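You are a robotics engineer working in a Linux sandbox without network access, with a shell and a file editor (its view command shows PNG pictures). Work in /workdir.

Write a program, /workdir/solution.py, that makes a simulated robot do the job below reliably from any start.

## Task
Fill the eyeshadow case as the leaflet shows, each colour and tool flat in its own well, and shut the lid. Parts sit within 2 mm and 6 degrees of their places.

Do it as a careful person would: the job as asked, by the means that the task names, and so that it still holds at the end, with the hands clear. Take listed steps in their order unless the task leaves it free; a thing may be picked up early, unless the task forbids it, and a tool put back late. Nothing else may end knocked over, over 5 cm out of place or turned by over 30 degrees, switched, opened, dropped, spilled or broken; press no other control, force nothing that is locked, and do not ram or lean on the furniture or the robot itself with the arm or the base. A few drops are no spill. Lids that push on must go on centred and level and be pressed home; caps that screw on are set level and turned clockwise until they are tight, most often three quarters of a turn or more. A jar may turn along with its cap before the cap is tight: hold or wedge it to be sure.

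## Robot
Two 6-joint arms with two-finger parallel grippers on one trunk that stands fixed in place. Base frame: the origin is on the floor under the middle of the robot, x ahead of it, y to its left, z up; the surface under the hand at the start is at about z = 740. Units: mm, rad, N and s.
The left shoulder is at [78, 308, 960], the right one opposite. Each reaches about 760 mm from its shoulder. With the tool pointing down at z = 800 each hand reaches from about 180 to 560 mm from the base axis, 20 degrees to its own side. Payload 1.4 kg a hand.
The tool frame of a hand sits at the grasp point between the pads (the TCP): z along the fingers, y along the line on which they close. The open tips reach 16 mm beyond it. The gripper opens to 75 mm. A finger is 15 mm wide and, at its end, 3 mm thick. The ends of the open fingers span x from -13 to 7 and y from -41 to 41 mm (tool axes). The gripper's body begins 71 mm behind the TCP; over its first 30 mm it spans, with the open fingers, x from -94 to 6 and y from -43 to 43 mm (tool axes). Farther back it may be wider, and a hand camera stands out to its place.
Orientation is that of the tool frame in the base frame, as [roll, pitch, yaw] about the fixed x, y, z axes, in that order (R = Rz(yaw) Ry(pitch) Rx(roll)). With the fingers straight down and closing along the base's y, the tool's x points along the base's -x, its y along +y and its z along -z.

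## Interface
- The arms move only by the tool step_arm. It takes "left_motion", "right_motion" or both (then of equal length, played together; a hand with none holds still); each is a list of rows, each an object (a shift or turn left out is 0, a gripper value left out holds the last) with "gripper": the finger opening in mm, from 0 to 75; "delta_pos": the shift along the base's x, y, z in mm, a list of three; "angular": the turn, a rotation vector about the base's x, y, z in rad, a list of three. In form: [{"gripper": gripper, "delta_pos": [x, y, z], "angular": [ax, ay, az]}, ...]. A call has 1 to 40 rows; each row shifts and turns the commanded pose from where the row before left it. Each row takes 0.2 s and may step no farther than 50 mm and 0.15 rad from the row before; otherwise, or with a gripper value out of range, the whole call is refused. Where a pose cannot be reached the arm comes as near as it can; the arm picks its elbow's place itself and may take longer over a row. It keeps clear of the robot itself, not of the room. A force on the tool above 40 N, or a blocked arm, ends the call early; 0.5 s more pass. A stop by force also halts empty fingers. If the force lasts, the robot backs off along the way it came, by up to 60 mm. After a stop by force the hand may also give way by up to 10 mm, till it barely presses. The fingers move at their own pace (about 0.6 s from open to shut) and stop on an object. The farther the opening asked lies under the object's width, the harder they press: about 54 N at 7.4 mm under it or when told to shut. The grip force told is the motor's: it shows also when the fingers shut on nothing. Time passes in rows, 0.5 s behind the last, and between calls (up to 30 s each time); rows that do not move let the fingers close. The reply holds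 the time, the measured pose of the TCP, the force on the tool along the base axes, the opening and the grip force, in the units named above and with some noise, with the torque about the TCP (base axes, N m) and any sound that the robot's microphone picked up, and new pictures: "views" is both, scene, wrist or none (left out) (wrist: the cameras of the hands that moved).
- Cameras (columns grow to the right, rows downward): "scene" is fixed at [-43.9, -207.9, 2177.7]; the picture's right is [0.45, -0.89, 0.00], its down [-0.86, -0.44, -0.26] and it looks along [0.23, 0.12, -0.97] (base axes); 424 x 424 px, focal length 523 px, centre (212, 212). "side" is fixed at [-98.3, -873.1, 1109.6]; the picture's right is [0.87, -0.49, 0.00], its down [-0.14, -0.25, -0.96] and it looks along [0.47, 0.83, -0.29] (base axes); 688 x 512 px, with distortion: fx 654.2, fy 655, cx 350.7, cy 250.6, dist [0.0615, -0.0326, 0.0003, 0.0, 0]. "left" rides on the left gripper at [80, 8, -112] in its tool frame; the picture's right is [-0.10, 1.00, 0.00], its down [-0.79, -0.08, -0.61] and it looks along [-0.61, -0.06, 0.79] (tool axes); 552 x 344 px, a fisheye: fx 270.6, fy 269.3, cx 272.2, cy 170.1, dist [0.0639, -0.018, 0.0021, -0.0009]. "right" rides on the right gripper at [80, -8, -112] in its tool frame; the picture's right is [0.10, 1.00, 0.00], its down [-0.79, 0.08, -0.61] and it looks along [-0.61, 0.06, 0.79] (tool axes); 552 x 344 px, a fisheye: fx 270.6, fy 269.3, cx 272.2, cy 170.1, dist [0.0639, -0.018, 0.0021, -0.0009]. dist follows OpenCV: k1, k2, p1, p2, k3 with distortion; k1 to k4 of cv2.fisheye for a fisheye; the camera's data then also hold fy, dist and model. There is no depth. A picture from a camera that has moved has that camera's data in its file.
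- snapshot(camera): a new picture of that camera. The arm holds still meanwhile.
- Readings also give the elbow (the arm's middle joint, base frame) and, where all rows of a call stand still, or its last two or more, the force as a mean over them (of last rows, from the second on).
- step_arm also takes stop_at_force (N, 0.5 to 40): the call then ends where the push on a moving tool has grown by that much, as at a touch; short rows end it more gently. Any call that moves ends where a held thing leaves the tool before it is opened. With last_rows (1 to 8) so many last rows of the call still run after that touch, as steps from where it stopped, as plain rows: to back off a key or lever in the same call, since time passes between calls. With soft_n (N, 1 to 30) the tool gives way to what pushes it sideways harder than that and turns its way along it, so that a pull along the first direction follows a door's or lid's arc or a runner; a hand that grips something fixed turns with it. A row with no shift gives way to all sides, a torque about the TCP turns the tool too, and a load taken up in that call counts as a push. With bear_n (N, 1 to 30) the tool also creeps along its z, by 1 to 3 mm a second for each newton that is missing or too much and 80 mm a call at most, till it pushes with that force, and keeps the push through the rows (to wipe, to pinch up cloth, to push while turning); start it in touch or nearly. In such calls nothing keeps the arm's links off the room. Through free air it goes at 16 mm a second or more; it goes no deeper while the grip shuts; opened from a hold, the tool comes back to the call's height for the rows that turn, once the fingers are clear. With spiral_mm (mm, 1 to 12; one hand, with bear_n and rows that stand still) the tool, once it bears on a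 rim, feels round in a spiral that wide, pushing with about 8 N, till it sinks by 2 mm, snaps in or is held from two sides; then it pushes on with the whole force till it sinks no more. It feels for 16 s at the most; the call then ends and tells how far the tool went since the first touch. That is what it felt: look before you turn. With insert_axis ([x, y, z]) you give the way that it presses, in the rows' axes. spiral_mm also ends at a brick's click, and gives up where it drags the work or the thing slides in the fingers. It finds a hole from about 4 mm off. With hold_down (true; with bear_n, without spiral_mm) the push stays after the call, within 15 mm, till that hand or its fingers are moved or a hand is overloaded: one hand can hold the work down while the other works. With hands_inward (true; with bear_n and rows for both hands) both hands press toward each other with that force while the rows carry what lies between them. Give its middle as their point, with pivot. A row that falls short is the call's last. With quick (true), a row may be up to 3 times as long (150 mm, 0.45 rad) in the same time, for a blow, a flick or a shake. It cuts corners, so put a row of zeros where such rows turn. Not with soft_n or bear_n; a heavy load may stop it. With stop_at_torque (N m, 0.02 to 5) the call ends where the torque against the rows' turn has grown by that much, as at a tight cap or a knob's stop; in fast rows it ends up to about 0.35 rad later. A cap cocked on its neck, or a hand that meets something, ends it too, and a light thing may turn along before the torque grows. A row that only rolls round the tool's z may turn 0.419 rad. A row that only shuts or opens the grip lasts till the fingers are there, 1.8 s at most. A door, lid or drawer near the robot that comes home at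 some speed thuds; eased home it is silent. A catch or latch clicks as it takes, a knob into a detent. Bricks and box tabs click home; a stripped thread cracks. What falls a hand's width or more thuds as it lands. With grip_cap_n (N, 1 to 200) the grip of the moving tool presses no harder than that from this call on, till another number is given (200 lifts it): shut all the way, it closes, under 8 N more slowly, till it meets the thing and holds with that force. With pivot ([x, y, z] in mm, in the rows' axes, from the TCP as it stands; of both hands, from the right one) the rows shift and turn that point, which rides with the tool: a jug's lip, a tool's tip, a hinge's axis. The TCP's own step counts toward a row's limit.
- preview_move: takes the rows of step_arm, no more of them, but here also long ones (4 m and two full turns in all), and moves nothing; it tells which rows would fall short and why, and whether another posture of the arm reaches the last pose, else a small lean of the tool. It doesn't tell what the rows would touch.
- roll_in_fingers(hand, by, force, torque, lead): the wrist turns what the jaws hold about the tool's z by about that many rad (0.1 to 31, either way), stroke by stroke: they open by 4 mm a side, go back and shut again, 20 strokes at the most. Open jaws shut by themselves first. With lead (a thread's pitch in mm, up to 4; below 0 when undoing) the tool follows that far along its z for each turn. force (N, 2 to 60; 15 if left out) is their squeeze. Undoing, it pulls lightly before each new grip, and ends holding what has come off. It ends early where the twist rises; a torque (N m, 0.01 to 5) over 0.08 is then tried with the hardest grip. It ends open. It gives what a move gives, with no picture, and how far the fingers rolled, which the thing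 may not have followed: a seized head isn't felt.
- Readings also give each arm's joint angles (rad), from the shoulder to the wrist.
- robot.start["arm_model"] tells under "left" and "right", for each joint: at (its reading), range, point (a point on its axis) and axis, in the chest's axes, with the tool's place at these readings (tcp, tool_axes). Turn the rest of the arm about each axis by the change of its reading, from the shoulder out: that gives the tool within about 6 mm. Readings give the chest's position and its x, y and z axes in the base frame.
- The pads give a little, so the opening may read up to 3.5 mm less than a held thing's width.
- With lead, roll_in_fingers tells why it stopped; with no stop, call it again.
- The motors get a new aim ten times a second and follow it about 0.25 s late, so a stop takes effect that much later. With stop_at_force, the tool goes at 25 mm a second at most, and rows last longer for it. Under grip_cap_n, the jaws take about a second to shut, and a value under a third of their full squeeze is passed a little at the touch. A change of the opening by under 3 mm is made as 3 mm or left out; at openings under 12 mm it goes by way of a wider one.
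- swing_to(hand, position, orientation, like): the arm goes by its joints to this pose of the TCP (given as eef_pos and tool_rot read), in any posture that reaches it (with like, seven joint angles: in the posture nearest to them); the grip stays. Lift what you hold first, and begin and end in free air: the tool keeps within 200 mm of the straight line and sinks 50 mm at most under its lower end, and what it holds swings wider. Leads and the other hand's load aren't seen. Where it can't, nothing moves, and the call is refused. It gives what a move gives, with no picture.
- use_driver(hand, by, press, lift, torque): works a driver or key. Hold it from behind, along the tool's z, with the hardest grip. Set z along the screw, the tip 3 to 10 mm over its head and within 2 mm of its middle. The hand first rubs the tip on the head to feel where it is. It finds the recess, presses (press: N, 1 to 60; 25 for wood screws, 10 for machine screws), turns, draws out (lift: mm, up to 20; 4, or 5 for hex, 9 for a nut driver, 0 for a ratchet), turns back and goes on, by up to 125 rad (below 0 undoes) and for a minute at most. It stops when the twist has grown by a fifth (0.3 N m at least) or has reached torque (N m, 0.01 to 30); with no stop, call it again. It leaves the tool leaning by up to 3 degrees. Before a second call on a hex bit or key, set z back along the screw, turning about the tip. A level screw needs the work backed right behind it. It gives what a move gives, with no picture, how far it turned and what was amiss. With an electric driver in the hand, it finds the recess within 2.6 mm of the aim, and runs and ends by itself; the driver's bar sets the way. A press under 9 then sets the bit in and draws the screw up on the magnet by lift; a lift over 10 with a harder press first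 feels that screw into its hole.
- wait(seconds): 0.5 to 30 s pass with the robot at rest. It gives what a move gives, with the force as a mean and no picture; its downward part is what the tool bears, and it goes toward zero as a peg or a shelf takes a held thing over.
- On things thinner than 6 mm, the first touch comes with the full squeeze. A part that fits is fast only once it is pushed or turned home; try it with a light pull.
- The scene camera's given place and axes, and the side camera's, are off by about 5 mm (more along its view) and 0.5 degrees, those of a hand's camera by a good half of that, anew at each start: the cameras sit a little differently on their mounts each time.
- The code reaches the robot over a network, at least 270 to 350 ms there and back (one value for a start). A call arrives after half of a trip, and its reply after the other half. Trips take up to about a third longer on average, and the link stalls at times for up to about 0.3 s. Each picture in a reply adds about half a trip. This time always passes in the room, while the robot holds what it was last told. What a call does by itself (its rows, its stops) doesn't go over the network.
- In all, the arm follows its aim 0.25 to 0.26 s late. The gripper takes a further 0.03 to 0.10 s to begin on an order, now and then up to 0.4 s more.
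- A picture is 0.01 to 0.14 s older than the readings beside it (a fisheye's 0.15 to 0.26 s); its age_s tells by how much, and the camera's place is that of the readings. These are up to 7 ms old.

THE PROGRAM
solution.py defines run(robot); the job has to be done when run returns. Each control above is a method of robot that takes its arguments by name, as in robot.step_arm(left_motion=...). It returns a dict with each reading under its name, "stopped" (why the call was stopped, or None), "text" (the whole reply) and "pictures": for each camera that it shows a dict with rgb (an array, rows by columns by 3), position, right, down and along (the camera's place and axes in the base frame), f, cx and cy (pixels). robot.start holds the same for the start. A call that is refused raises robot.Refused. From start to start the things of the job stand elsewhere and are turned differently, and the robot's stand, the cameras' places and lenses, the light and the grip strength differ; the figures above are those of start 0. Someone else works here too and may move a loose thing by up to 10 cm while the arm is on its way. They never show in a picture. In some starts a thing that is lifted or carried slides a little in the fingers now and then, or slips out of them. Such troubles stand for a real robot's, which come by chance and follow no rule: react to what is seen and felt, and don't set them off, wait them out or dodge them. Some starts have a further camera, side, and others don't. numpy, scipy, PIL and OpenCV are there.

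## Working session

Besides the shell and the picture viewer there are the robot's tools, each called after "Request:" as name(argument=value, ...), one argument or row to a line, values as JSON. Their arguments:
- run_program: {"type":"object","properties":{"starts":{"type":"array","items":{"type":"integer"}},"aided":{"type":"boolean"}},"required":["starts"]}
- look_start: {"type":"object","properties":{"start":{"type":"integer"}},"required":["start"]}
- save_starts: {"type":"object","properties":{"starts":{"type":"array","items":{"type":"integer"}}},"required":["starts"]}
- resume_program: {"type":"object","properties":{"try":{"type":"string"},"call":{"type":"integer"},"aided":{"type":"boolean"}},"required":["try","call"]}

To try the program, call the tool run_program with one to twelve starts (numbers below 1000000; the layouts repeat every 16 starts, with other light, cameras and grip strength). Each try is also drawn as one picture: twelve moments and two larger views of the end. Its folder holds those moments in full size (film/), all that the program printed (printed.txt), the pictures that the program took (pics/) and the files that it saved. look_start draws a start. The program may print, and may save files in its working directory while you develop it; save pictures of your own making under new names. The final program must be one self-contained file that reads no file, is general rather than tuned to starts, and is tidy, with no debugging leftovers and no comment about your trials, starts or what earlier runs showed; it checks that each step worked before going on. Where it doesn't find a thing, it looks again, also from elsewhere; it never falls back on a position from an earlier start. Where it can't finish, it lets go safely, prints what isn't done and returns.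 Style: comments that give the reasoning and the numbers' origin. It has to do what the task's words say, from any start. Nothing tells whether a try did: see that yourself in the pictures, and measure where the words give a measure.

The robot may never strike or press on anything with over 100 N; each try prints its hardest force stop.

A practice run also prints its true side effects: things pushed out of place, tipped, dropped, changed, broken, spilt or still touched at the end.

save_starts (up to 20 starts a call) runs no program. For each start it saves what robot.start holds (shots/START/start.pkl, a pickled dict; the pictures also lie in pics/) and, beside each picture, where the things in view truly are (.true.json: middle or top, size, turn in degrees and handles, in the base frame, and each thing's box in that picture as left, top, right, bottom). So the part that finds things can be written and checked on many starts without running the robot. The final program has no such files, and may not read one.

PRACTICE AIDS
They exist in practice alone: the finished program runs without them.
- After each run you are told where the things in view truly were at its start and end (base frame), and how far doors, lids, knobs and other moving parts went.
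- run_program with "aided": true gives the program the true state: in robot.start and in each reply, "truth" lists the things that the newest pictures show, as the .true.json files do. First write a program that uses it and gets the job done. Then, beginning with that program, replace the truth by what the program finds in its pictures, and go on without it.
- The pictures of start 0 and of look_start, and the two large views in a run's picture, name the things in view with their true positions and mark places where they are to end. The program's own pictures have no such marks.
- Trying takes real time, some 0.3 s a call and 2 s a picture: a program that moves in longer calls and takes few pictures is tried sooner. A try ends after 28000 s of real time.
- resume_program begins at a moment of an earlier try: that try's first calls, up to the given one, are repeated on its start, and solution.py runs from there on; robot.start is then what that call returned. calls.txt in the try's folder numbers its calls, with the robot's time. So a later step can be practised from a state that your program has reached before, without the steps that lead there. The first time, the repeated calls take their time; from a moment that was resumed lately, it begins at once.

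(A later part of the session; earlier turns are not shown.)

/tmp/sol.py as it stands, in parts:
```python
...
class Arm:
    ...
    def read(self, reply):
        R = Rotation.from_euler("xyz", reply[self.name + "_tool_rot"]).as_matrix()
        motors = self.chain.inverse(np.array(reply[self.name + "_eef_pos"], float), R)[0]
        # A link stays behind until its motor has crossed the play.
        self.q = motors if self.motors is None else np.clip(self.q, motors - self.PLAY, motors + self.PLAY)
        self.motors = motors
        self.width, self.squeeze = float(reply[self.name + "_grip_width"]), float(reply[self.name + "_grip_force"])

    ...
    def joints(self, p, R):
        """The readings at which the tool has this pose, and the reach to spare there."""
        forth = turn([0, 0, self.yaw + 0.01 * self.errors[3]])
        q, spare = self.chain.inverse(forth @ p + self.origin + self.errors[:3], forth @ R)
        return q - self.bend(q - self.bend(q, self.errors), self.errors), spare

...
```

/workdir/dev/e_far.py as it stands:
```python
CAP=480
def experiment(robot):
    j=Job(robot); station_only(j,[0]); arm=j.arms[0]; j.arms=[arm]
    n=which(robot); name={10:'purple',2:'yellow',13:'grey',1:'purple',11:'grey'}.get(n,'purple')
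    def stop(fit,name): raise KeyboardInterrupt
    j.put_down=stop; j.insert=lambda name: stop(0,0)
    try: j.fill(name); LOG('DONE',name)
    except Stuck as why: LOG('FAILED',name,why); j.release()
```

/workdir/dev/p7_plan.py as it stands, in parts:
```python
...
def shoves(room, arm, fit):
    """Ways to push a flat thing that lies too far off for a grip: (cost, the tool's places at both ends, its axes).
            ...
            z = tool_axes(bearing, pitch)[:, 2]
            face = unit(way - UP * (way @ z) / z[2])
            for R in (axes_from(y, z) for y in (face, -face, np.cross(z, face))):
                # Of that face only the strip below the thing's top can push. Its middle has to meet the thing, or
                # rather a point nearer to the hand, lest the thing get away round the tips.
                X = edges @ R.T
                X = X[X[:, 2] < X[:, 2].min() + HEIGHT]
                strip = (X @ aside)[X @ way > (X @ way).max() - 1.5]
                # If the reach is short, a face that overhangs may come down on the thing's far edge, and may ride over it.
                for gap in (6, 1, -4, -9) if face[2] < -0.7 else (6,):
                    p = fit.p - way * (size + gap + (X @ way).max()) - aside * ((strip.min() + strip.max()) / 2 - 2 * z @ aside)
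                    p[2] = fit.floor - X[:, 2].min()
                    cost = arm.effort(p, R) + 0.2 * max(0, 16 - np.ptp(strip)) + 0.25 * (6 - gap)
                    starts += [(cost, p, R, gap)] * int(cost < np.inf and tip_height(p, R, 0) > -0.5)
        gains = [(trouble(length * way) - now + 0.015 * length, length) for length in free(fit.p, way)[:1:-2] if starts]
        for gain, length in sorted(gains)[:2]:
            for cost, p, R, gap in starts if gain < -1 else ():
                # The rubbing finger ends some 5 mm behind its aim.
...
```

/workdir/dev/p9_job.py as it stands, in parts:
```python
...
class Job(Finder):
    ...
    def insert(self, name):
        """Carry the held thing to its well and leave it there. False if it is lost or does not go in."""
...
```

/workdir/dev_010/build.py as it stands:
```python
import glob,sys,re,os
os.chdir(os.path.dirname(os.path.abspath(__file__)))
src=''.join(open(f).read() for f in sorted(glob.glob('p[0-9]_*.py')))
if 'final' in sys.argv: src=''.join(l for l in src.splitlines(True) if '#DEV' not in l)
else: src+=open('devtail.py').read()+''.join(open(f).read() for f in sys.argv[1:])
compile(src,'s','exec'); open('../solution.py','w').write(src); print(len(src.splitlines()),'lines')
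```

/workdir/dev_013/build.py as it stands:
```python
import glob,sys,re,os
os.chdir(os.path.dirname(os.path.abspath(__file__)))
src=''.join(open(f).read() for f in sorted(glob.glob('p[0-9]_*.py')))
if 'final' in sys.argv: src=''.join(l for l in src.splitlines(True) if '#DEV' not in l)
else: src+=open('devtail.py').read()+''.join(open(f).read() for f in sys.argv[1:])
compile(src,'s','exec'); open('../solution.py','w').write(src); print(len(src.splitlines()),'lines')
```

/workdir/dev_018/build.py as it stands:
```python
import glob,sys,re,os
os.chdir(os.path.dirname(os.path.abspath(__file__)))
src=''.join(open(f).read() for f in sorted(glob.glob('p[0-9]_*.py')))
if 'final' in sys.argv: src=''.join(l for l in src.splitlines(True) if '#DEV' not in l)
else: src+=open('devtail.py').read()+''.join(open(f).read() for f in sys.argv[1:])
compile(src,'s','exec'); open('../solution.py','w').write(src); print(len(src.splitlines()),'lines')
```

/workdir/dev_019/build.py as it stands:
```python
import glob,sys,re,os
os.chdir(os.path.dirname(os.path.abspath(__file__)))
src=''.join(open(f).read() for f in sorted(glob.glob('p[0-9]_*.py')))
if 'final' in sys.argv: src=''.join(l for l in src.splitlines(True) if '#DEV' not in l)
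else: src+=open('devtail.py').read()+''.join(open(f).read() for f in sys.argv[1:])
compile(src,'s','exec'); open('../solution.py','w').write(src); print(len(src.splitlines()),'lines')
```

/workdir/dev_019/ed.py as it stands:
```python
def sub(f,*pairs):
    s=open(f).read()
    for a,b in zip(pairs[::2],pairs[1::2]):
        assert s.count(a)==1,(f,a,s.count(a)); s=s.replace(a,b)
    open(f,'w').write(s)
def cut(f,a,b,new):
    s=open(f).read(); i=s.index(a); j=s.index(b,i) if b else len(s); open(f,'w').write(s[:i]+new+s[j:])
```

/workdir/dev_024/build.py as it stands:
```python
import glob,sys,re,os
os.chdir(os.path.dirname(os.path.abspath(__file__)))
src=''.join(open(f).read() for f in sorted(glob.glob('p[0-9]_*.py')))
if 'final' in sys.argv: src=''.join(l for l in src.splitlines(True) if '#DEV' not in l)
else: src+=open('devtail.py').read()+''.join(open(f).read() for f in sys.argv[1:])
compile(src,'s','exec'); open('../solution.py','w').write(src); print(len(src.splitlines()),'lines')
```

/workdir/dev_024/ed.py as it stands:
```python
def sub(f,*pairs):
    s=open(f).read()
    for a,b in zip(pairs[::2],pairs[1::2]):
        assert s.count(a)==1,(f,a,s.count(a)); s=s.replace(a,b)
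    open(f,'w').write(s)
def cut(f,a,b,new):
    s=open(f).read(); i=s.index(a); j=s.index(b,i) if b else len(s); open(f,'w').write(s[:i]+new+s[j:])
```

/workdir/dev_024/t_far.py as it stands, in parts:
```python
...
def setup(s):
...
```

```bash
cd /workdir; for s in 26 42 106; do echo == $s; grep -v " note \|calibrated" runs/031_start$s/log.txt | cut -c1-200 | grep -v "plan purple inf" | tail -22; done; sed -n 1,80p dev/p2_model.py | grep -n -A45 "class Chain"; grep -n -A50 "^class Chain" dev/p1_core.py | head -70
```

```text
== 26
31 93 found purple [253.5  315.64 -10.63] [-0.  0.  1.] -19.60 True 2.24
31 93 shove 4.30 [253.5  315.64 -10.63] [245.67 290.79  -6.66] [252.76 341.29  -6.66] [ 0.77 -0.11 -0.63] [ 0.62 -0.09  0.78] 7.96
33 106 shove sight ([ 3.95 -1.75 -0.  ] -0.31 1.00)
34 110   settle [-0.76 -0.97 -4.52] [ -1.63 -18.08  24.02 -12.81  -1.16  -1.54] [  3.   1.  16. -10.   7.   7.] [ 0.  1. -1.  0.  0.  0.]
35 112   scrape [ 0.62 -0.95 -0.13] 0.01 [ -5.   2. -11.  17.  -9.  -3.]
36 114   scrape [-0.22 -0.11  1.86] 0.01 [ -5.   9. -10.   6. -11. -11.]
37 116   scrape [-0.39 -0.34  2.17] 0.02 [ -5.  19. -18.  10.  -9. -10.]
38 119   scrape [-0.19  0.12  0.76] 0.03 [-4. 17. -8.  7. -9. -5.]
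39 121   scrape [-1.58  0.76 -0.76] 0.03 [ -3.  29. -29.  18.  -8.  -3.]
40 123   scrape [-0.97 -1.39 -4.02] 0.03 [ -7.   9.   5.   2. -10.  -3.]
40 123 shoved [-1.11 -1.28 -4.02]
47 141 found purple [262.36 356.83 -10.58] [-0. -0.  1.] -19.60 True 2.14
47 141 shove 2.66 [262.36 356.83 -10.58] [272.84 349.14  -7.94] [197.09 355.26  -7.94] [ 0.84 -0.07 -0.54] [-0.54  0.04 -0.84] 3.43
49 156 shove sight ([ 3.65 -1.49 -0.  ] -0.48 1.00)
49 156 FAILED purple no hand can take the purple
49 156 END cpu 51.58
== 42
31 92 found purple [253.38 315.4  -10.63] [ 0. -0.  1.] -19.60 True 2.40
31 92 shove -1.15 [253.38 315.4  -10.63] [255.47 291.58  -5.61] [239.69 381.2   -5.61] [ 0.83 -0.12 -0.54] [0.53 0.44 0.72] 2.73
33 105 shove sight ([ 6.39 -1.65 -0.  ] -0.38 1.00)
33 105 shove 5.85 [253.38 315.4  -10.63] [245.51 290.56  -6.66] [252.68 341.06  -6.66] [ 0.77 -0.11 -0.63] [ 0.62 -0.09  0.78] 2.36
35 114 shove sight ([ 2.3  -1.65 -0.  ] -0.36 1.00)
35 114 shove 7.54 [253.38 315.4  -10.63] [245.73 290.54  -7.07] [252.99 341.02  -7.07] [ 0.79 -0.11 -0.6 ] [ 0.6  -0.09  0.8 ] 3.90
37 122 not still [ 1.27 -0.34  3.54]
38 124 shove sight ([-1.44  0.59 -0.  ] -0.40 0.98)
39 127   settle [-0.71 -0.45  0.35] [ -0.76   6.65 -10.47   1.28  -0.08  -2.54] [  4.  22. -22.  11.   8.   7.] [ 0.  1. -1.  0.  0.  0.]
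40 130   scrape [-1.3  -0.4  -2.21] 0.01 [-4. -4.  5. -8. -8. -9.]
41 132   scrape [-1.05 -0.8  -0.87] 0.01 [ -6.  -2.   4.  -8.  -9. -10.]
42 134   scrape [-1.52 -0.67 -0.59] 0.01 [-5.  3. -1. -7. -9. -9.]
43 136   scrape [-1.31 -0.52 -0.3 ] 0.02 [ -6.   4.   1.  -8. -11.  -8.]
44 139   scrape [-0.81 -0.64 -0.09] 0.02 [ -6.   5.   1.  -2. -12.  -6.]
45 141   scrape [-0.8   0.49 -0.47] 0.02 [-3. 11. -5.  2. -5. -7.]
45 141 shoved [-0.75  0.57 -0.47]
53 164 found purple [262.51 359.85 -10.6 ] [ 0. -0.  1.] -19.60 True 1.87
53 164 shove 0.23 [262.51 359.85 -10.6 ] [273.03 352.2   -7.94] [197.25 358.02  -7.94] [ 0.84 -0.06 -0.54] [-0.54  0.04 -0.84] 4.22
55 179 shove sight ([ 3.91 -3.06 -0.  ] -0.61 1.00)
55 179 FAILED purple no hand can take the purple
55 179 END cpu 60.05
== 106
39 126   scrape [0.97 1.31 4.06] 0.03 [ -4.  25. -21.  17. -10.  -4.]
40 128   scrape [2.33 1.82 3.7 ] 0.04 [-3. 23. -6. 17. -8. -1.]
41 130   scrape [2.63 0.59 3.6 ] 0.04 [ -5.  24. -12.  27. -11.   1.]
42 132   scrape [2.04 1.38 1.74] 0.04 [-4. 19. -5. 19. -9. -1.]
42 132 shoved [2.18 1.16 1.74]
45 141 found purple [253.28 320.79 -10.62] [-0. -0.  1.] -19.60 True 1.78
45 141 shove 5.93 [253.28 320.79 -10.62] [245.63 295.88  -6.66] [252.35 346.44  -6.66] [ 0.77 -0.1  -0.63] [ 0.62 -0.08  0.78] 9.47
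47 155 shove sight ([ 5.42 -1.02 -0.  ] -0.38 1.00)
48 158   settle [-0.26 -0.05  1.23] [ 0.45  3.98 -0.23 -7.23  2.55 -1.43] [ 4. 20. -9. -0. 10.  9.] [ 0.  1. -1.  0.  0.  0.]
49 161   scrape [-1.44  0.32 -2.03] 0.01 [ -4.   5. -23.   7.  -3.  -5.]
50 163   scrape [-1.17  0.24 -0.25] 0.01 [ -5.   5. -16.   1.  -6.  -8.]
51 165   scrape [-0.84  0.4   0.45] 0.01 [ -4.   7. -14.   0.  -5.  -6.]
52 167   scrape [-0.88 -0.54  2.25] 0.02 [ -6.  16. -21.   4.  -8.  -7.]
53 170   scrape [ 1.31 -0.16  2.37] 0.02 [ -6.   6.   7.  -0. -12.  -7.]
54 172   scrape [0.12 0.59 0.33] 0.03 [-4. 16. -3.  3. -6. -7.]
54 172 shoved [0.18 0.57 0.33]
64 196 found purple [260.71 366.46 -10.64] [ 0. -0.  1.] -19.60 True 1.53
64 196 shove 1.13 [260.71 366.46 -10.64] [273.29 369.16  -7.24] [204.9  402.3   -7.24] [ 0.85 -0.06 -0.52] [-0.5   0.24 -0.83] 3.35
66 212 not still [-2.05 -0.01 -4.54]
67 213 shove sight ([ 5.76 -2.75 -0.  ] -0.55 1.00)
67 213 FAILED purple no hand can take the purple
67 213 END cpu 69.03
119:class Chain:
120-    """One arm: a swivel, three parallel pitch joints, a sideways wrist joint and a roll."""
121-    USED = [0, 1, 3, 4, 5, 6]  # the third of the seven reported joints does not exist on this arm
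122-
123-    def __init__(self, model, chest, axes):
124-        self.at = np.array(model["at"], float)[self.USED]
125-        self.range = np.array(model["range"], float)[self.USED]
126-        self.point = np.array(model["point"], float)[self.USED] @ axes + chest
127-        self.axis = unit(np.array(model["axis"], float)[self.USED] @ axes)
128-        self.tcp = np.array(model["tcp"], float) @ axes + chest
129-        u, _, vt = np.linalg.svd((np.array(model["tool_axes"], float) @ axes).T)
130-        self.R = u @ vt
131-        self.base = self.point[0]
132-        # The last two axes meet in a point that rides with the tool.
133-        s = np.linalg.lstsq(np.c_[self.axis[4], -self.axis[5]], self.point[5] - self.point[4], rcond=None)[0]
134-        wrist = self.point[4] + s[0] * self.axis[4]
135-        self.wrist = (wrist - self.tcp) @ self.R
136-        self.hand = np.linalg.norm(wrist - self.point[3])
137-        self.upper, self.fore = np.linalg.norm(np.diff(self.point[1:4], axis=0), axis=1)
138-        self.shoulder = np.array([np.linalg.norm((self.point[1] - self.base)[:2]), self.point[1, 2]])
139-        side = np.cross(UP, unit((wrist - self.base) * [1, 1, 0]))
140-        self.sense = np.sign([self.axis[0] @ UP, *(self.axis[1:4] @ side),
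141-                              self.axis[4] @ np.cross(side, self.R[:, 2]), self.axis[5] @ self.R[:, 2]])
142-        self.zero = self.angles(self.tcp, self.R)[0]
143-
144-    def forward(self, q):
145-        R, t = np.eye(3), np.zeros(3)
146-        for point, axis, angle in zip(self.point, self.axis, q - self.at):
147-            Q = turn(axis * angle)
148-            R, t = R @ Q, t + R @ (point - Q @ point)
149-        return R @ self.tcp + t, R @ self.R
150-
151-    def angles(self, p, R):
152-        """Link angles for a pose, and by how many mm the stretched arm would outreach it."""
153-        wrist = p + R @ self.wrist - self.base * [1, 1, 0]
154-        swivel = np.arctan2(wrist[1], wrist[0])
155-        x, _, z = (turn([0, 0, -swivel]) @ R).T
156-        hand = np.arctan2(-z[0], -z[2])
157-        along = np.array([-np.sin(hand), 0, -np.cos(hand)])
158-        across = np.array([along[2], 0, -along[0]])
159-        sideways = np.arctan2(-z[1], z @ along)
160-        roll = np.arctan2(x @ np.cross(z, across), x @ across)
161-        r, h = np.array([np.hypot(*wrist[:2]), wrist[2]]) - self.hand * along[::2] - self.shoulder
162-        d = np.hypot(r, h)
163-        a, b = self.upper, self.fore
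164-        elbow = np.arccos(np.clip((d * d - a * a - b * b) / (2 * a * b), -1, 1))
165-        upper = np.arctan2(r, h) - np.arctan2(b * np.sin(elbow), a + b * np.cos(elbow))
166-        return np.array([swivel, upper, elbow, hand - upper - elbow, sideways, roll]), a + b - d
167-
168-    def inverse(self, p, R):
169-        angles, spare = self.angles(p, R)
```

```bash
cd /workdir/dev && cat > /tmp/e.py <<'E'
from ed import *
sub('p7_plan.py','''a face that overhangs may come down on the thing's far edge, and may ride over it.
                for gap in (6, 1, -4, -9) if''','''a face that overhangs may come down on the thing's far edge and drag it by that.
                for gap in (6, 1, -4, -9, -13, -17) if''')
E
python3 -c "exec(open('/tmp/e.py').read())" && cat > /tmp/t.py <<'E'
import sys; sys.path.insert(0,'/workdir/dev')
from t_far import *
j,F=setup(10); f=F['purple']; a=j.arms[0]; j.room.loose=[x for x in F.values()]
print(f.p)
for d in ([0,0,0],[6,0,0],[9,42,0],[14,42,0],[20,42,0],[26,42,0],[20,65,0]):
    g=copy.copy(f); g.p=f.p+d; j.room.loose=[x for n,x in F.items() if n!='purple']; t=time.time()
    W=sorted(shoves(j.room,a,g),key=lambda w:w[0])
    print(d,len(W),round(time.time()-t,1))
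    for c,p,e,R in W[:3]: print('   ',round(c,2),p-g.p,e-g.p,R[:,2],R[:,1],round(a.joints(p,R)[1],1))
E
python3 /tmp/t.py; grep -h "plan purple\|touch\|round it\|closed\|settle" ../runs/031_start{10,74}/log.txt | tail -22 | cut -c1-170
```

```text
[249.08 306.52 -10.6 ]
[0, 0, 0] 464 8.7
    -11.12 [  6.15 -21.83   6.33] [-26.78  63.     6.33] [ 0.79 -0.12 -0.6 ] [0.53 0.62 0.58] 3.8
    -10.62 [  0.79 -24.05   5.61] [-13.78  65.78   5.61] [ 0.79 -0.12 -0.6 ] [0.6  0.39 0.7 ] 12.7
    -10.47 [  0.5  -24.07   5.91] [-14.07  65.76   5.91] [ 0.77 -0.12 -0.63] [0.62 0.37 0.69] 8.2
[6, 0, 0] 404 9.4
    -8.64 [  0.83 -24.05   5.61] [-13.86  65.76   5.61] [ 0.79 -0.12 -0.6 ] [0.6  0.39 0.7 ] 6.9
    -8.33 [  0.83 -24.05   5.61] [-12.25  55.89   5.61] [ 0.79 -0.12 -0.6 ] [0.6  0.39 0.7 ] 6.9
    -8.29 [  0.54 -24.07   5.91] [-14.15  65.74   5.91] [ 0.77 -0.12 -0.63] [0.62 0.37 0.69] 2.3
[9, 42, 0] 669 12.5
    -8.93 [  2.27 -23.95   5.61] [-17.8   64.81   5.61] [ 0.8  -0.07 -0.6 ] [0.57 0.42 0.7 ] 9.0
    -8.65 [  1.98 -23.99   5.91] [-18.09  64.77   5.91] [ 0.77 -0.07 -0.63] [0.6  0.41 0.69] 4.4
    -8.65 [  2.27 -23.95   5.61] [-15.59  55.05   5.61] [ 0.8  -0.07 -0.6 ] [0.57 0.42 0.7 ] 9.0
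[14, 42, 0] 517 12.9
    -6.64 [20.73 -2.14  3.72] [-46.85  32.63   3.72] [ 0.84 -0.08 -0.54] [-0.51  0.26 -0.82] 3.8
    -6.63 [  2.29 -23.95   5.61] [-17.84  64.8    5.61] [ 0.8  -0.07 -0.6 ] [0.57 0.42 0.7 ] 4.1
    -6.62 [21.54 -2.17  3.36] [-46.05  32.59   3.36] [ 0.85 -0.08 -0.52] [-0.49  0.25 -0.83] 5.9
[20, 42, 0] 322 10.1
    -5.17 [17.09  0.13  3.36] [-54.97  37.12   3.36] [ 0.85 -0.08 -0.52] [-0.49  0.25 -0.83] 4.4
    -5.17 [16.28  0.16  3.72] [-55.77  37.16   3.72] [ 0.84 -0.08 -0.54] [-0.51  0.26 -0.82] 2.4
    -5.1 [17.09  0.13  3.36] [-46.07  32.56   3.36] [ 0.85 -0.08 -0.52] [-0.49  0.25 -0.83] 4.4
[26, 42, 0] 152 11.8
    -3.75 [12.64  2.42  3.36] [-55.    37.08   3.36] [ 0.85 -0.08 -0.52] [-0.49  0.25 -0.83] 3.0
    -3.62 [12.64  2.42  3.36] [-46.1   32.52   3.36] [ 0.85 -0.08 -0.52] [-0.49  0.25 -0.83] 3.0
    -3.55 [8.27 4.28 3.72] [-55.8   37.12   3.72] [ 0.84 -0.08 -0.54] [-0.51  0.26 -0.82] 4.4
[20, 65, 0] 354 16.1
    -6.77 [20.64 -8.03  2.66] [-55.23  -3.63   2.66] [ 0.84 -0.05 -0.54] [-0.54  0.03 -0.84] 3.6
    -6.73 [20.64 -8.03  2.66] [-65.22  -3.05   2.66] [ 0.84 -0.05 -0.54] [-0.54  0.03 -0.84] 3.6
    -6.57 [15.65 -7.74  2.66] [-55.23  -3.63   2.66] [ 0.84 -0.05 -0.54] [-0.54  0.03 -0.84] 8.5
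103 338 closed 25.50 31.40
31 100 plan purple inf None False
31 100 plan purple inf None False
38 129   settle [-0.63 -0.1  -5.13] [ -0.17 -13.4    8.54   3.17   0.29  -1.14] [  4.   2. -14.  18.   8.   9.] [ 0.  1. -1.  0.  0.  0.]
47 152 plan purple inf None False
47 152 plan purple inf None False
55 187   settle [-0.98 -0.06  0.56] [ 0.45  7.26 -6.51 -8.25  2.94 -0.31] [  4.  23. -17.   1.  12.   8.] [ 0.  1. -1.  0.  0.  0.]
65 210 plan purple inf None False
65 210 plan purple inf None False
68 225   settle [-0.25 -3.91  0.53] [ -5.2    8.26 -15.61   8.01   1.54   3.66] [  4.  24. -22.  12.  13.   9.] [ 0.  1. -1.  0.  0.  0.]
84 262 plan purple inf None False
84 262 plan purple inf None False
88 283   settle [ 3.25 -1.95  3.18] [ -4.21 -13.73  27.48   4.31  -5.27  -1.58] [ 5.  4.  9. 16.  5.  2.] [ 0.  1. -1.  0.  0.  0.]
102 330 plan purple 28.30 (left (0 50) 10.52) False
102 330 plan purple 28.30 (left (0 50) 10.52) False
105 350   settle [ 1.85 -2.01  3.  ] [-3.25  1.42  5.1   1.18  0.11  1.22] [  4.  17.  -9. -12.   8.   7.] [ 0.  1. -0. -1.  0.  0.]
119 384 plan purple 18.62 (left (0 38) 1.27) False
119 384 plan purple 18.62 (left (0 38) 1.27) False
123 399   settle [ 3.02 -0.79 -4.02] [ -1.56 -12.83   3.3   21.66  -1.24  -1.43] [  3.  24.  -5. -19.   7.   7.] [ 0.  1. -0. -1.  0.  0.]
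123 399 touch [ 2.97 -0.96 -4.02]
124 400 round it [-0.61 -0.62 -0.  ]
125 402 closed 25.20 41.80
```

```bash
cd /workdir && sed -i 's/^CAP=480/CAP=560/' dev/e_far.py && python3 dev/build.py e_far.py
```

```text
2387 lines
```

Request:
run_program(
  starts=[26,42,58,74,90,106],
  aided=true,
)

```text
start 26: the program ran to its end; ended at 531 s after 160 calls; force stops 0; side effects: eye purple is still touched; picture: runs/032_start26/film.png
truly, at the start (base frame, mm): white eyeshadow pan middle [374.0, 237.0, 751.0], turned 88.0 degrees; yellow eyeshadow pan middle [691.0, 83.0, 756.0], turned -31.0 degrees; orange eyeshadow pan middle [370.0, 61.0, 753.0], turned -93.0 degrees; red eyeshadow pan middle [533.0, 239.0, 751.0], turned 92.0 degrees; pink eyeshadow pan middle [370.0, 189.0, 754.0], turned -90.0 degrees; purple eyeshadow pan middle [746.0, 201.0, 745.0], turned -125.0 degrees; green eyeshadow pan middle [510.0, 124.0, 756.0], turned -103.0 degrees; teal eyeshadow pan middle [562.0, 95.0, 756.0], turned 41.0 degrees; blue eyeshadow pan middle [460.0, 114.0, 756.0], turned 95.0 degrees; grey eyeshadow pan middle [620.0, 95.0, 756.0], turned -91.0 degrees; brown eyeshadow pan middle [453.0, 241.0, 750.0], turned 104.0 degrees; black eyeshadow pan middle [353.0, 111.0, 744.0], turned 82.0 degrees; deep pearl pan middle [464.0, -513.0, 744.0], turned 0.0 degrees; deep champagne pan middle [580.0, -432.0, 756.0], turned 168.0 degrees; deep rose pan middle [389.0, -381.0, 756.0], turned -101.0 degrees; deep bronze pan middle [517.0, -329.0, 756.0], turned 16.0 degrees
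truly, at the end (base frame, mm): white eyeshadow pan middle [374.0, 237.0, 751.0], turned 88.0 degrees; yellow eyeshadow pan middle [691.0, 83.0, 756.0], turned -31.0 degrees; orange eyeshadow pan middle [370.0, 61.0, 753.0], turned -93.0 degrees; red eyeshadow pan middle [533.0, 239.0, 751.0], turned 92.0 degrees; pink eyeshadow pan middle [370.0, 189.0, 754.0], turned -90.0 degrees; purple eyeshadow pan middle [655.0, 265.0, 765.0], turned -151.0 degrees; green eyeshadow pan middle [510.0, 124.0, 756.0], turned -103.0 degrees; teal eyeshadow pan middle [562.0, 95.0, 756.0], turned 41.0 degrees; blue eyeshadow pan middle [460.0, 114.0, 756.0], turned 95.0 degrees; grey eyeshadow pan middle [620.0, 95.0, 756.0], turned -91.0 degrees; brown eyeshadow pan middle [453.0, 241.0, 750.0], turned 104.0 degrees; black eyeshadow pan middle [353.0, 111.0, 744.0], turned 82.0 degrees; deep pearl pan middle [464.0, -513.0, 744.0], turned 0.0 degrees; deep champagne pan middle [580.0, -432.0, 756.0], turned 168.0 degrees; deep rose pan middle [389.0, -381.0, 756.0], turned -101.0 degrees; deep bronze pan middle [517.0, -329.0, 756.0], turned 16.0 degrees
cap

start 42: the program ran to its end; ended at 280 s after 82 calls; force stops 0; side effects: eye purple is still touched; picture: runs/032_start42/film.png
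truly, at the start (base frame, mm): white eyeshadow pan middle [374.0, 237.0, 751.0], turned 88.0 degrees; yellow eyeshadow pan middle [691.0, 83.0, 756.0], turned -31.0 degrees; orange eyeshadow pan middle [370.0, 61.0, 753.0], turned -93.0 degrees; red eyeshadow pan middle [533.0, 239.0, 751.0], turned 92.0 degrees; pink eyeshadow pan middle [370.0, 189.0, 754.0], turned -90.0 degrees; purple eyeshadow pan middle [746.0, 201.0, 745.0], turned -125.0 degrees; green eyeshadow pan middle [510.0, 124.0, 756.0], turned -103.0 degrees; teal eyeshadow pan middle [562.0, 95.0, 756.0], turned 41.0 degrees; blue eyeshadow pan middle [460.0, 114.0, 756.0], turned 95.0 degrees; grey eyeshadow pan middle [620.0, 95.0, 756.0], turned -91.0 degrees; brown eyeshadow pan middle [453.0, 241.0, 750.0], turned 104.0 degrees; black eyeshadow pan middle [353.0, 111.0, 744.0], turned 82.0 degrees; deep pearl pan middle [464.0, -513.0, 744.0], turned 0.0 degrees; deep champagne pan middle [580.0, -432.0, 756.0], turned 168.0 degrees; deep rose pan middle [389.0, -381.0, 756.0], turned -101.0 degrees; deep bronze pan middle [517.0, -329.0, 756.0], turned 16.0 degrees
truly, at the end (base frame, mm): white eyeshadow pan middle [374.0, 237.0, 751.0], turned 88.0 degrees; yellow eyeshadow pan middle [691.0, 83.0, 756.0], turned -31.0 degrees; orange eyeshadow pan middle [370.0, 61.0, 753.0], turned -93.0 degrees; red eyeshadow pan middle [533.0, 239.0, 751.0], turned 92.0 degrees; pink eyeshadow pan middle [370.0, 189.0, 754.0], turned -90.0 degrees; purple eyeshadow pan middle [685.0, 270.0, 761.0], turned -115.0 degrees; green eyeshadow pan middle [510.0, 124.0, 756.0], turned -103.0 degrees; teal eyeshadow pan middle [558.0, 178.0, 756.0], turned 35.0 degrees; blue eyeshadow pan middle [460.0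, 114.0, 756.0], turned 95.0 degrees; grey eyeshadow pan middle [620.0, 95.0, 756.0], turned -91.0 degrees; brown eyeshadow pan middle [453.0, 241.0, 750.0], turned 104.0 degrees; black eyeshadow pan middle [353.0, 111.0, 744.0], turned 82.0 degrees; deep pearl pan middle [464.0, -513.0, 744.0], turned 0.0 degrees; deep champagne pan middle [580.0, -432.0, 756.0], turned 168.0 degrees; deep rose pan middle [389.0, -381.0, 756.0], turned -101.0 degrees; deep bronze pan middle [517.0, -329.0, 756.0], turned 16.0 degrees
cap

start 58: the program ran to its end; ended at 118 s after 34 calls; force stops 0; side effects: none; picture: runs/032_start58/film.png
truly, at the start (base frame, mm): white eyeshadow pan middle [374.0, 237.0, 751.0], turned 88.0 degrees; yellow eyeshadow pan middle [691.0, 83.0, 756.0], turned -31.0 degrees; orange eyeshadow pan middle [370.0, 61.0, 753.0], turned -93.0 degrees; red eyeshadow pan middle [533.0, 239.0, 751.0], turned 92.0 degrees; pink eyeshadow pan middle [370.0, 189.0, 754.0], turned -90.0 degrees; purple eyeshadow pan middle [746.0, 201.0, 745.0], turned -125.0 degrees; green eyeshadow pan middle [510.0, 124.0, 756.0], turned -103.0 degrees; teal eyeshadow pan middle [562.0, 95.0, 756.0], turned 41.0 degrees; blue eyeshadow pan middle [460.0, 114.0, 756.0], turned 95.0 degrees; grey eyeshadow pan middle [620.0, 95.0, 756.0], turned -91.0 degrees; brown eyeshadow pan middle [453.0, 241.0, 750.0], turned 104.0 degrees; black eyeshadow pan middle [353.0, 111.0, 744.0], turned 82.0 degrees; deep pearl pan middle [464.0, -513.0, 744.0], turned 0.0 degrees; deep champagne pan middle [580.0, -432.0, 756.0], turned 168.0 degrees; deep rose pan middle [389.0, -381.0, 756.0], turned -101.0 degrees; deep bronze pan middle [517.0, -329.0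, 756.0], turned 16.0 degrees
truly, at the end (base frame, mm): white eyeshadow pan middle [374.0, 237.0, 751.0], turned 88.0 degrees; yellow eyeshadow pan middle [691.0, 83.0, 756.0], turned -31.0 degrees; orange eyeshadow pan middle [370.0, 61.0, 753.0], turned -93.0 degrees; red eyeshadow pan middle [533.0, 239.0, 751.0], turned 92.0 degrees; pink eyeshadow pan middle [370.0, 189.0, 754.0], turned -90.0 degrees; purple eyeshadow pan middle [746.0, 201.0, 745.0], turned -125.0 degrees; green eyeshadow pan middle [510.0, 124.0, 756.0], turned -103.0 degrees; teal eyeshadow pan middle [562.0, 95.0, 756.0], turned 41.0 degrees; blue eyeshadow pan middle [460.0, 114.0, 756.0], turned 95.0 degrees; grey eyeshadow pan middle [620.0, 95.0, 756.0], turned -91.0 degrees; brown eyeshadow pan middle [453.0, 241.0, 750.0], turned 104.0 degrees; black eyeshadow pan middle [353.0, 111.0, 744.0], turned 82.0 degrees; deep pearl pan middle [464.0, -513.0, 744.0], turned 0.0 degrees; deep champagne pan middle [580.0, -432.0, 756.0], turned 168.0 degrees; deep rose pan middle [389.0, -381.0, 756.0], turned -101.0 degrees; deep bronze pan middle [517.0, -329.0, 756.0], turned 16.0 degrees

start 74: the program ran to its end; ended at 354 s after 100 calls; force stops 0; side effects: eye purple is still touched; picture: runs/032_start74/film.png
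truly, at the start (base frame, mm): white eyeshadow pan middle [374.0, 237.0, 751.0], turned 88.0 degrees; yellow eyeshadow pan middle [691.0, 83.0, 756.0], turned -31.0 degrees; orange eyeshadow pan middle [370.0, 61.0, 753.0], turned -93.0 degrees; red eyeshadow pan middle [533.0, 239.0, 751.0], turned 92.0 degrees; pink eyeshadow pan middle [370.0, 189.0, 754.0], turned -90.0 degrees; purple eyeshadow pan middle [746.0, 201.0, 745.0], turned -125.0 degrees; green eyeshadow pan middle [510.0, 124.0, 756.0], turned -103.0 degrees; teal eyeshadow pan middle [562.0, 95.0, 756.0], turned 41.0 degrees; blue eyeshadow pan middle [460.0, 114.0, 756.0], turned 95.0 degrees; grey eyeshadow pan middle [620.0, 95.0, 756.0], turned -91.0 degrees; brown eyeshadow pan middle [453.0, 241.0, 750.0], turned 104.0 degrees; black eyeshadow pan middle [353.0, 111.0, 744.0], turned 82.0 degrees; deep pearl pan middle [464.0, -513.0, 744.0], turned 0.0 degrees; deep champagne pan middle [580.0, -432.0, 756.0], turned 168.0 degrees; deep rose pan middle [389.0, -381.0, 756.0], turned -101.0 degrees; deep bronze pan middle [517.0, -329.0, 756.0], turned 16.0 degrees
truly, at the end (base frame, mm): white eyeshadow pan middle [374.0, 237.0, 751.0], turned 88.0 degrees; yellow eyeshadow pan middle [691.0, 83.0, 756.0], turned -31.0 degrees; orange eyeshadow pan middle [370.0, 61.0, 753.0], turned -93.0 degrees; red eyeshadow pan middle [533.0, 239.0, 751.0], turned 92.0 degrees; pink eyeshadow pan middle [370.0, 189.0, 754.0], turned -90.0 degrees; purple eyeshadow pan middle [648.0, 270.0, 765.0], turned -128.0 degrees; green eyeshadow pan middle [510.0, 124.0, 756.0], turned -103.0 degrees; teal eyeshadow pan middle [562.0, 95.0, 756.0], turned 41.0 degrees; blue eyeshadow pan middle [460.0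, 114.0, 756.0], turned 95.0 degrees; grey eyeshadow pan middle [620.0, 95.0, 756.0], turned -91.0 degrees; brown eyeshadow pan middle [453.0, 241.0, 750.0], turned 104.0 degrees; black eyeshadow pan middle [353.0, 111.0, 744.0], turned 82.0 degrees; deep pearl pan middle [464.0, -513.0, 744.0], turned 0.0 degrees; deep champagne pan middle [580.0, -432.0, 756.0], turned 168.0 degrees; deep rose pan middle [389.0, -381.0, 756.0], turned -101.0 degrees; deep bronze pan middle [517.0, -329.0, 756.0], turned 16.0 degrees
cap

start 90: the program ran to its end; ended at 562 s after 155 calls; force stops 0; side effects: none; picture: runs/032_start90/film.png
truly, at the start (base frame, mm): white eyeshadow pan middle [374.0, 237.0, 751.0], turned 88.0 degrees; yellow eyeshadow pan middle [691.0, 83.0, 756.0], turned -31.0 degrees; orange eyeshadow pan middle [370.0, 61.0, 753.0], turned -93.0 degrees; red eyeshadow pan middle [533.0, 239.0, 751.0], turned 92.0 degrees; pink eyeshadow pan middle [370.0, 189.0, 754.0], turned -90.0 degrees; purple eyeshadow pan middle [746.0, 201.0, 745.0], turned -125.0 degrees; green eyeshadow pan middle [510.0, 124.0, 756.0], turned -103.0 degrees; teal eyeshadow pan middle [562.0, 95.0, 756.0], turned 41.0 degrees; blue eyeshadow pan middle [460.0, 114.0, 756.0], turned 95.0 degrees; grey eyeshadow pan middle [620.0, 95.0, 756.0], turned -91.0 degrees; brown eyeshadow pan middle [453.0, 241.0, 750.0], turned 104.0 degrees; black eyeshadow pan middle [353.0, 111.0, 744.0], turned 82.0 degrees; deep pearl pan middle [464.0, -513.0, 744.0], turned 0.0 degrees; deep champagne pan middle [580.0, -432.0, 756.0], turned 168.0 degrees; deep rose pan middle [389.0, -381.0, 756.0], turned -101.0 degrees; deep bronze pan middle [517.0, -329.0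, 756.0], turned 16.0 degrees
truly, at the end (base frame, mm): white eyeshadow pan middle [374.0, 237.0, 751.0], turned 88.0 degrees; yellow eyeshadow pan middle [691.0, 83.0, 756.0], turned -31.0 degrees; orange eyeshadow pan middle [370.0, 61.0, 753.0], turned -93.0 degrees; red eyeshadow pan middle [533.0, 239.0, 751.0], turned 92.0 degrees; pink eyeshadow pan middle [370.0, 189.0, 754.0], turned -90.0 degrees; purple eyeshadow pan middle [662.0, 271.0, 745.0], turned -117.0 degrees; green eyeshadow pan middle [510.0, 124.0, 756.0], turned -103.0 degrees; teal eyeshadow pan middle [562.0, 95.0, 756.0], turned 41.0 degrees; blue eyeshadow pan middle [460.0, 114.0, 756.0], turned 95.0 degrees; grey eyeshadow pan middle [620.0, 95.0, 756.0], turned -91.0 degrees; brown eyeshadow pan middle [453.0, 241.0, 750.0], turned 104.0 degrees; black eyeshadow pan middle [353.0, 111.0, 744.0], turned 82.0 degrees; deep pearl pan middle [464.0, -513.0, 744.0], turned 0.0 degrees; deep champagne pan middle [580.0, -432.0, 756.0], turned 168.0 degrees; deep rose pan middle [389.0, -381.0, 756.0], turned -101.0 degrees; deep bronze pan middle [517.0, -329.0, 756.0], turned 16.0 degrees
cap

start 106: the program ran to its end; ended at 351 s after 102 calls; force stops 0; side effects: eye black is still touched; picture: runs/032_start106/film.png
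truly, at the start (base frame, mm): white eyeshadow pan middle [374.0, 237.0, 751.0], turned 88.0 degrees; yellow eyeshadow pan middle [691.0, 83.0, 756.0], turned -31.0 degrees; orange eyeshadow pan middle [370.0, 61.0, 753.0], turned -93.0 degrees; red eyeshadow pan middle [533.0, 239.0, 751.0], turned 92.0 degrees; pink eyeshadow pan middle [370.0, 189.0, 754.0], turned -90.0 degrees; purple eyeshadow pan middle [746.0, 201.0, 745.0], turned -125.0 degrees; green eyeshadow pan middle [510.0, 124.0, 756.0], turned -103.0 degrees; teal eyeshadow pan middle [562.0, 95.0, 756.0], turned 41.0 degrees; blue eyeshadow pan middle [460.0, 114.0, 756.0], turned 95.0 degrees; grey eyeshadow pan middle [620.0, 95.0, 756.0], turned -91.0 degrees; brown eyeshadow pan middle [453.0, 241.0, 750.0], turned 104.0 degrees; black eyeshadow pan middle [353.0, 111.0, 744.0], turned 82.0 degrees; deep pearl pan middle [464.0, -513.0, 744.0], turned 0.0 degrees; deep champagne pan middle [580.0, -432.0, 756.0], turned 168.0 degrees; deep rose pan middle [389.0, -381.0, 756.0], turned -101.0 degrees; deep bronze pan middle [517.0, -329.0, 756.0], turned 16.0 degrees
truly, at the end (base frame, mm): white eyeshadow pan middle [374.0, 237.0, 751.0], turned 88.0 degrees; yellow eyeshadow pan middle [691.0, 83.0, 756.0], turned -31.0 degrees; orange eyeshadow pan middle [370.0, 61.0, 753.0], turned -93.0 degrees; red eyeshadow pan middle [533.0, 239.0, 751.0], turned 92.0 degrees; pink eyeshadow pan middle [370.0, 189.0, 754.0], turned -90.0 degrees; purple eyeshadow pan middle [737.0, 244.0, 744.0], turned -169.0 degrees; green eyeshadow pan middle [510.0, 124.0, 756.0], turned -103.0 degrees; teal eyeshadow pan middle [562.0, 95.0, 756.0], turned 41.0 degrees; blue eyeshadow pan middle [460.0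, 114.0, 756.0], turned 95.0 degrees; grey eyeshadow pan middle [620.0, 95.0, 756.0], turned -91.0 degrees; brown eyeshadow pan middle [453.0, 241.0, 750.0], turned 104.0 degrees; black eyeshadow pan middle [345.0, 115.0, 765.0], turned 81.0 degrees; deep pearl pan middle [464.0, -513.0, 744.0], turned 0.0 degrees; deep champagne pan middle [580.0, -432.0, 756.0], turned 168.0 degrees; deep rose pan middle [389.0, -381.0, 756.0], turned -101.0 degrees; deep bronze pan middle [517.0, -329.0, 756.0], turned 16.0 degrees
cap
```

```bash
cd /workdir; for s in 58 106 90 26; do echo == $s; grep -v " note \|calibrated\|scrape\|not still" runs/032_start$s/log.txt | cut -c1-170 | grep -v "plan purple inf" | tail -42; done
```

```text
== 58
31 102 found purple [255.5  312.68 -10.6 ] [ 0. -0.  1.] -19.60 True 2.16
31 102 shove 6.56 [255.5  312.68 -10.6 ] [251.45 287.8   -6.01] [251.64 348.8   -6.01] [ 0.79 -0.11 -0.6 ] [0.61 0.14 0.78] 2.12
34 118 shove sight ([ 7.18 -0.83  0.  ] -0.33 0.94)
34 118 FAILED purple no hand can take the purple
34 118 END cpu 49.79
== 106
31 104 found purple [253.07 315.31 -10.63] [ 0. -0.  1.] -19.60 True 2.10
31 104 shove -1.22 [253.07 315.31 -10.63] [255.16 291.48  -5.61] [239.38 381.1   -5.61] [ 0.83 -0.12 -0.54] [0.53 0.44 0.72] 2.84
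33 120 shove sight ([ 4.73 -1.09 -0.  ] -0.46 1.00)
33 120 shove 5.32 [253.07 315.31 -10.63] [245.21 290.46  -6.66] [252.36 340.96  -6.66] [ 0.77 -0.11 -0.63] [ 0.62 -0.09  0.78] 4.18
35 130 shove sight ([ 1.96 -0.99 -0.  ] -0.38 1.00)
36 134   settle [-0.49 -1.02 -3.04] [ -1.85 -17.02  26.24 -13.89  -1.46  -2.  ] [ 3.  2. 11. -2.  7.  7.] [ 0.  1. -1.  0.  0.  0.]
42 147 shoved [2.21 0.74 1.08]
45 156 found purple [256.21 319.55 -10.62] [ 0. -0.  1.] -19.60 True 1.87
45 156 shove 6.69 [256.21 319.55 -10.62] [248.53 294.65  -6.66] [255.31 345.19  -6.66] [ 0.77 -0.1  -0.63] [ 0.62 -0.08  0.78] 6.45
47 173 shove sight ([ 6.28 -1.02 -0.  ] -0.40 0.96)
47 173 shove 9.46 [256.21 319.55 -10.62] [248.79 294.61  -7.07] [255.59 345.16  -7.07] [ 0.79 -0.11 -0.6 ] [ 0.6  -0.08  0.8 ] 4.19
49 181 shove sight ([ 1.66 -0.05 -0.  ] -0.46 1.00)
50 185   settle [-1.1  -0.44  0.65] [ -0.63  12.84 -19.79   0.76   0.73   3.39] [  3.  33. -39.  12.  10.  12.] [ 0.  1. -1.  0.  0.  0.]
56 198 shoved [ 3.39 -0.66  2.61]
60 207 found purple [263.71 333.22 -10.61] [ 0. -0.  1.] -19.60 True 2.27
60 207 shove -1.00 [263.71 333.22 -10.61] [268.56 339.22  -6.88] [208.8  371.65  -6.88] [ 0.83 -0.09 -0.54] [-0.5   0.27 -0.82] 2.44
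62 224 shove sight ([-0.26 -1.47 -0.  ] -0.64 1.00)
63 227   settle [ 3.06 -2.41  1.22] [ -3.53 -15.86  20.48  16.91   0.43  -2.76] [ 5.  9. -5. 29. 12.  1.] [ 0.  1. -1.  0.  0.  0.]
69 246 shoved [ 1.98 -2.45 -5.69]
93 327 found metal [-138.53  220.26  -10.71] [0. 0. 1.] -19.60 True 3.05
93 327 plan metal 14.40 (left (0 50) 2.28) False
93 327 plan metal 14.40 (left (0 50) 2.28) False
96 336 blind
98 344   settle [ 1.01 -0.06 -6.13] [ -2.44 -48.35  -5.3   72.37  -4.81   0.25] [  1.  40. -16. -10.   5.   9.] [ 0.  1. -0. -1.  0.  0.]
98 344 touch [ 0.82 -0.58 -6.13]
98 344 blind
99 345 blind
99 345 round it [ 1.01 -0.06  0.  ]
100 347 closed 25.60 32.30
101 348 not felt False
102 351 CAP
102 351 END cpu 109.09
== 90
73 276 found purple [255.24 316.   -10.6 ] [ 0. -0.  1.] -19.60 True 1.98
73 276 shove 4.59 [255.24 316.   -10.6 ] [247.42 291.14  -6.66] [254.49 341.65  -6.66] [ 0.77 -0.11 -0.63] [ 0.62 -0.09  0.78] 6.84
75 291 shove sight ([ 2.46 -1.69 -0.  ] -0.36 1.00)
76 294   settle [-0.75 -0.62  0.71] [-0.52  5.41 -3.68 -6.8   1.71 -4.03] [ 3. 20. -9. -5.  9.  6.] [ 0.  1. -1.  0.  0.  0.]
82 308 shoved [ 2.26 -0.5   3.62]
85 317 found purple [252.63 317.45 -10.6 ] [-0. -0.  1.] -19.60 True 1.97
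85 317 shove -1.54 [252.63 317.45 -10.6 ] [254.77 293.63  -5.61] [238.79 383.21  -5.61] [ 0.83 -0.12 -0.54] [0.53 0.44 0.72] 3.51
88 332 shove sight ([ 5.02 -0.1  -0.  ] -0.41 1.00)
88 332 shove 7.18 [252.63 317.45 -10.6 ] [244.87 292.57  -6.66] [251.82 343.1   -6.66] [ 0.77 -0.11 -0.63] [ 0.62 -0.09  0.78] 4.67
91 343 shove sight ([ 0.89 -0.46 -0.  ] -0.42 1.00)
92 346   settle [-2.58 -0.17 -3.66] [  0.28  -3.86   7.67 -22.55   3.49  -2.  ] [  4.  16.   1. -14.  12.   7.] [ 0.  1. -1.  0.  0.  0.]
98 360 shoved [ 0.76 -0.57  3.21]
107 388 found purple [264.37 361.58 -10.68] [ 0. -0.  1.] -19.60 True 2.50
107 388 shove -0.53 [264.37 361.58 -10.68] [273.39 365.97  -7.24] [217.78 393.4   -7.24] [ 0.85 -0.06 -0.52] [-0.49  0.24 -0.83] 3.00
110 406 shove sight ([ 0.35 -1.43 -0.  ] -0.58 1.00)
111 410   settle [ 3.67 -1.32  1.64] [ -2.88 -34.08  62.77 -10.43  -3.45  -2.99] [  5. -12.  50.   1.   9.   3.] [ 0.  1. -1.  1.  0.  0.]
117 429 shoved [ 2.33 -3.12 -4.97]
127 457 found purple [261.82 363.43 -10.62] [ 0. -0.  1.] -19.60 True 2.41
127 457 shove -1.50 [261.82 363.43 -10.62] [264.39 356.41  -7.94] [196.57 361.3   -7.94] [ 0.84 -0.06 -0.54] [-0.54  0.04 -0.84] 12.85
129 475 shove sight ([-2.27 -1.54 -0.  ] -0.61 1.00)
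130 478   settle [ 0.73 -1.73  3.04] [-3.21  7.47 -7.9   6.81 -3.27 -0.94] [  2.  26. -14.  12.   9.   5.] [ 0.  1. -1.  0.  0.  0.]
136 497 shoved [ 5.11 -2.42  1.79]
144 517 found purple [196.47 368.82 -10.63] [ 0. -0.  1.] -19.60 True 1.78
144 517 plan purple 23.48 (left (0 50) 5.63) False
144 517 plan purple 23.48 (left (0 50) 5.63) False
144 517 shove -0.84 [196.47 368.82 -10.63] [213.13 357.07  -4.23] [176.3  375.08  -4.23] [ 0.69 -0.05 -0.72] [-0.67  0.33 -0.67] 26.49
146 537 shove sight ([-1.08 -0.03 -0.  ] -0.48 1.00)
147 540   settle [ 0.17 -2.88 -0.04] [-5.01 -2.07  6.19 -6.38 -2.8   0.08] [  3.  16.  -2. -16.   8.   5.] [ 0.  1. -0. -1.  0.  0.]
153 556 shoved [ 2.43 -2.03 -1.29]
155 562 CAP
155 562 END cpu 158.56
== 26
31 99 found purple [253.62 315.28 -10.62] [-0. -0.  1.] -19.60 True 2.16
31 99 shove 4.40 [253.62 315.28 -10.62] [245.77 290.43  -6.66] [252.89 340.93  -6.66] [ 0.77 -0.11 -0.63] [ 0.62 -0.09  0.78] 7.56
33 114 shove sight ([ 3.33 -1.32 -0.  ] -0.36 0.98)
34 118   settle [-2.06  0.43 -3.15] [ 0.04 -0.47 -3.71 -6.68 -1.88 -4.62] [ 4. 15. -9. -4.  7.  5.] [ 0.  1. -1.  0.  0.  0.]
40 131 shoved [-0.01  0.06  1.98]
47 154 found purple [263.73 360.1  -10.66] [-0. -0.  1.] -19.60 True 1.58
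47 154 shove -0.47 [263.73 360.1  -10.66] [272.75 364.47  -7.24] [208.23 396.43  -7.24] [ 0.85 -0.06 -0.52] [-0.49  0.24 -0.83] 2.72
50 170 shove sight ([ 2.89 -3.17 -0.  ] -0.52 0.98)
50 170 shove 0.21 [263.73 360.1  -10.66] [269.19 366.22  -7.24] [217.32 392.18  -7.24] [ 0.85 -0.07 -0.52] [-0.49  0.25 -0.83] 3.17
53 182 shove sight ([-0.39 -0.11 -0.  ] -0.61 1.00)
54 186   settle [ 1.07 -0.66  2.94] [ -1.82  -7.8   31.99 -28.99  -4.46  -4.9 ] [  3.  13.  10. -12.   7.   2.] [ 0.  1. -1.  0.  0.  0.]
60 204 shoved [ 2.43 -3.68 -5.09]
70 234 found purple [262.14 358.19 -10.6 ] [-0. -0.  1.] -19.60 True 2.17
70 234 shove 1.27 [262.14 358.19 -10.6 ] [271.17 362.53  -7.24] [206.74 394.68  -7.24] [ 0.85 -0.07 -0.52] [-0.49  0.25 -0.83] 4.14
73 249 shove sight ([ 1.64 -1.76 -0.  ] -0.50 1.00)
74 253   settle [ 3.2  -0.65  4.03] [ -1.87 -18.19  42.9   -9.8   -3.45   1.18] [ 4.  2. 27.  1. 10.  5.] [ 0.  1. -1.  1.  0.  0.]
80 272 shoved [ 2.28 -3.59 -5.27]
125 411 found metal [237.88 375.29 -10.99] [ 0. -0.  1.] -19.60 True 3.44
125 411 plan metal 27.74 (left (0 50) 5.02) False
125 411 plan metal 27.73 (left (0 50) 5.02) False
125 411 shove 0.87 [237.88 375.29 -10.99] [256.1  368.53  -7.07] [180.23 372.85  -7.07] [ 0.8  -0.05 -0.6 ] [-0.6   0.03 -0.8 ] 13.58
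127 431 shove sight ([-0.26 -1.78  0.  ] 0.17 0.83)
128 434   settle [ 1.06 -1.26  1.86] [-2.07  0.05  4.55  0.49 -1.42  3.72] [  4.  19. -11. -12.  10.   9.] [ 0.  1. -1. -1.  0.  0.]
134 452 shoved [ 3.45 -1.91 -1.  ]
152 510 found metal [170.83 380.   -11.41] [0. 0. 1.] -19.60 True 2.94
152 510 plan metal 19.53 (left (0 47) 1.99) False
152 510 plan metal 19.46 (left (0 47) 1.98) False
154 516 sight [170.83 380.   -11.41] [ 0.98 -0.98 -0.  ] [-0.05  0.19 -0.  ] 0.94 -0.45
156 524   settle [ 1.56 -0.35 -3.53] [ -1.49 -14.16  13.4    0.76  -3.95  -1.06] [  2.  31.   4. -41.   5.   6.] [ 0.  1. -0. -1.  0.  0.]
156 524 touch [ 1.54 -0.44 -3.53]
156 524 sight [171.81 379.02 -11.41] [ 3.24 -0.31  0.  ] [-0.06  0.16 -0.  ] 0.94 -0.21
157 525 blind
157 525 round it [-1.59 -0.22 -0.  ]
158 527 closed 25.50 40.50
159 528 not felt False
160 531 CAP
160 531 END cpu 139.37
```

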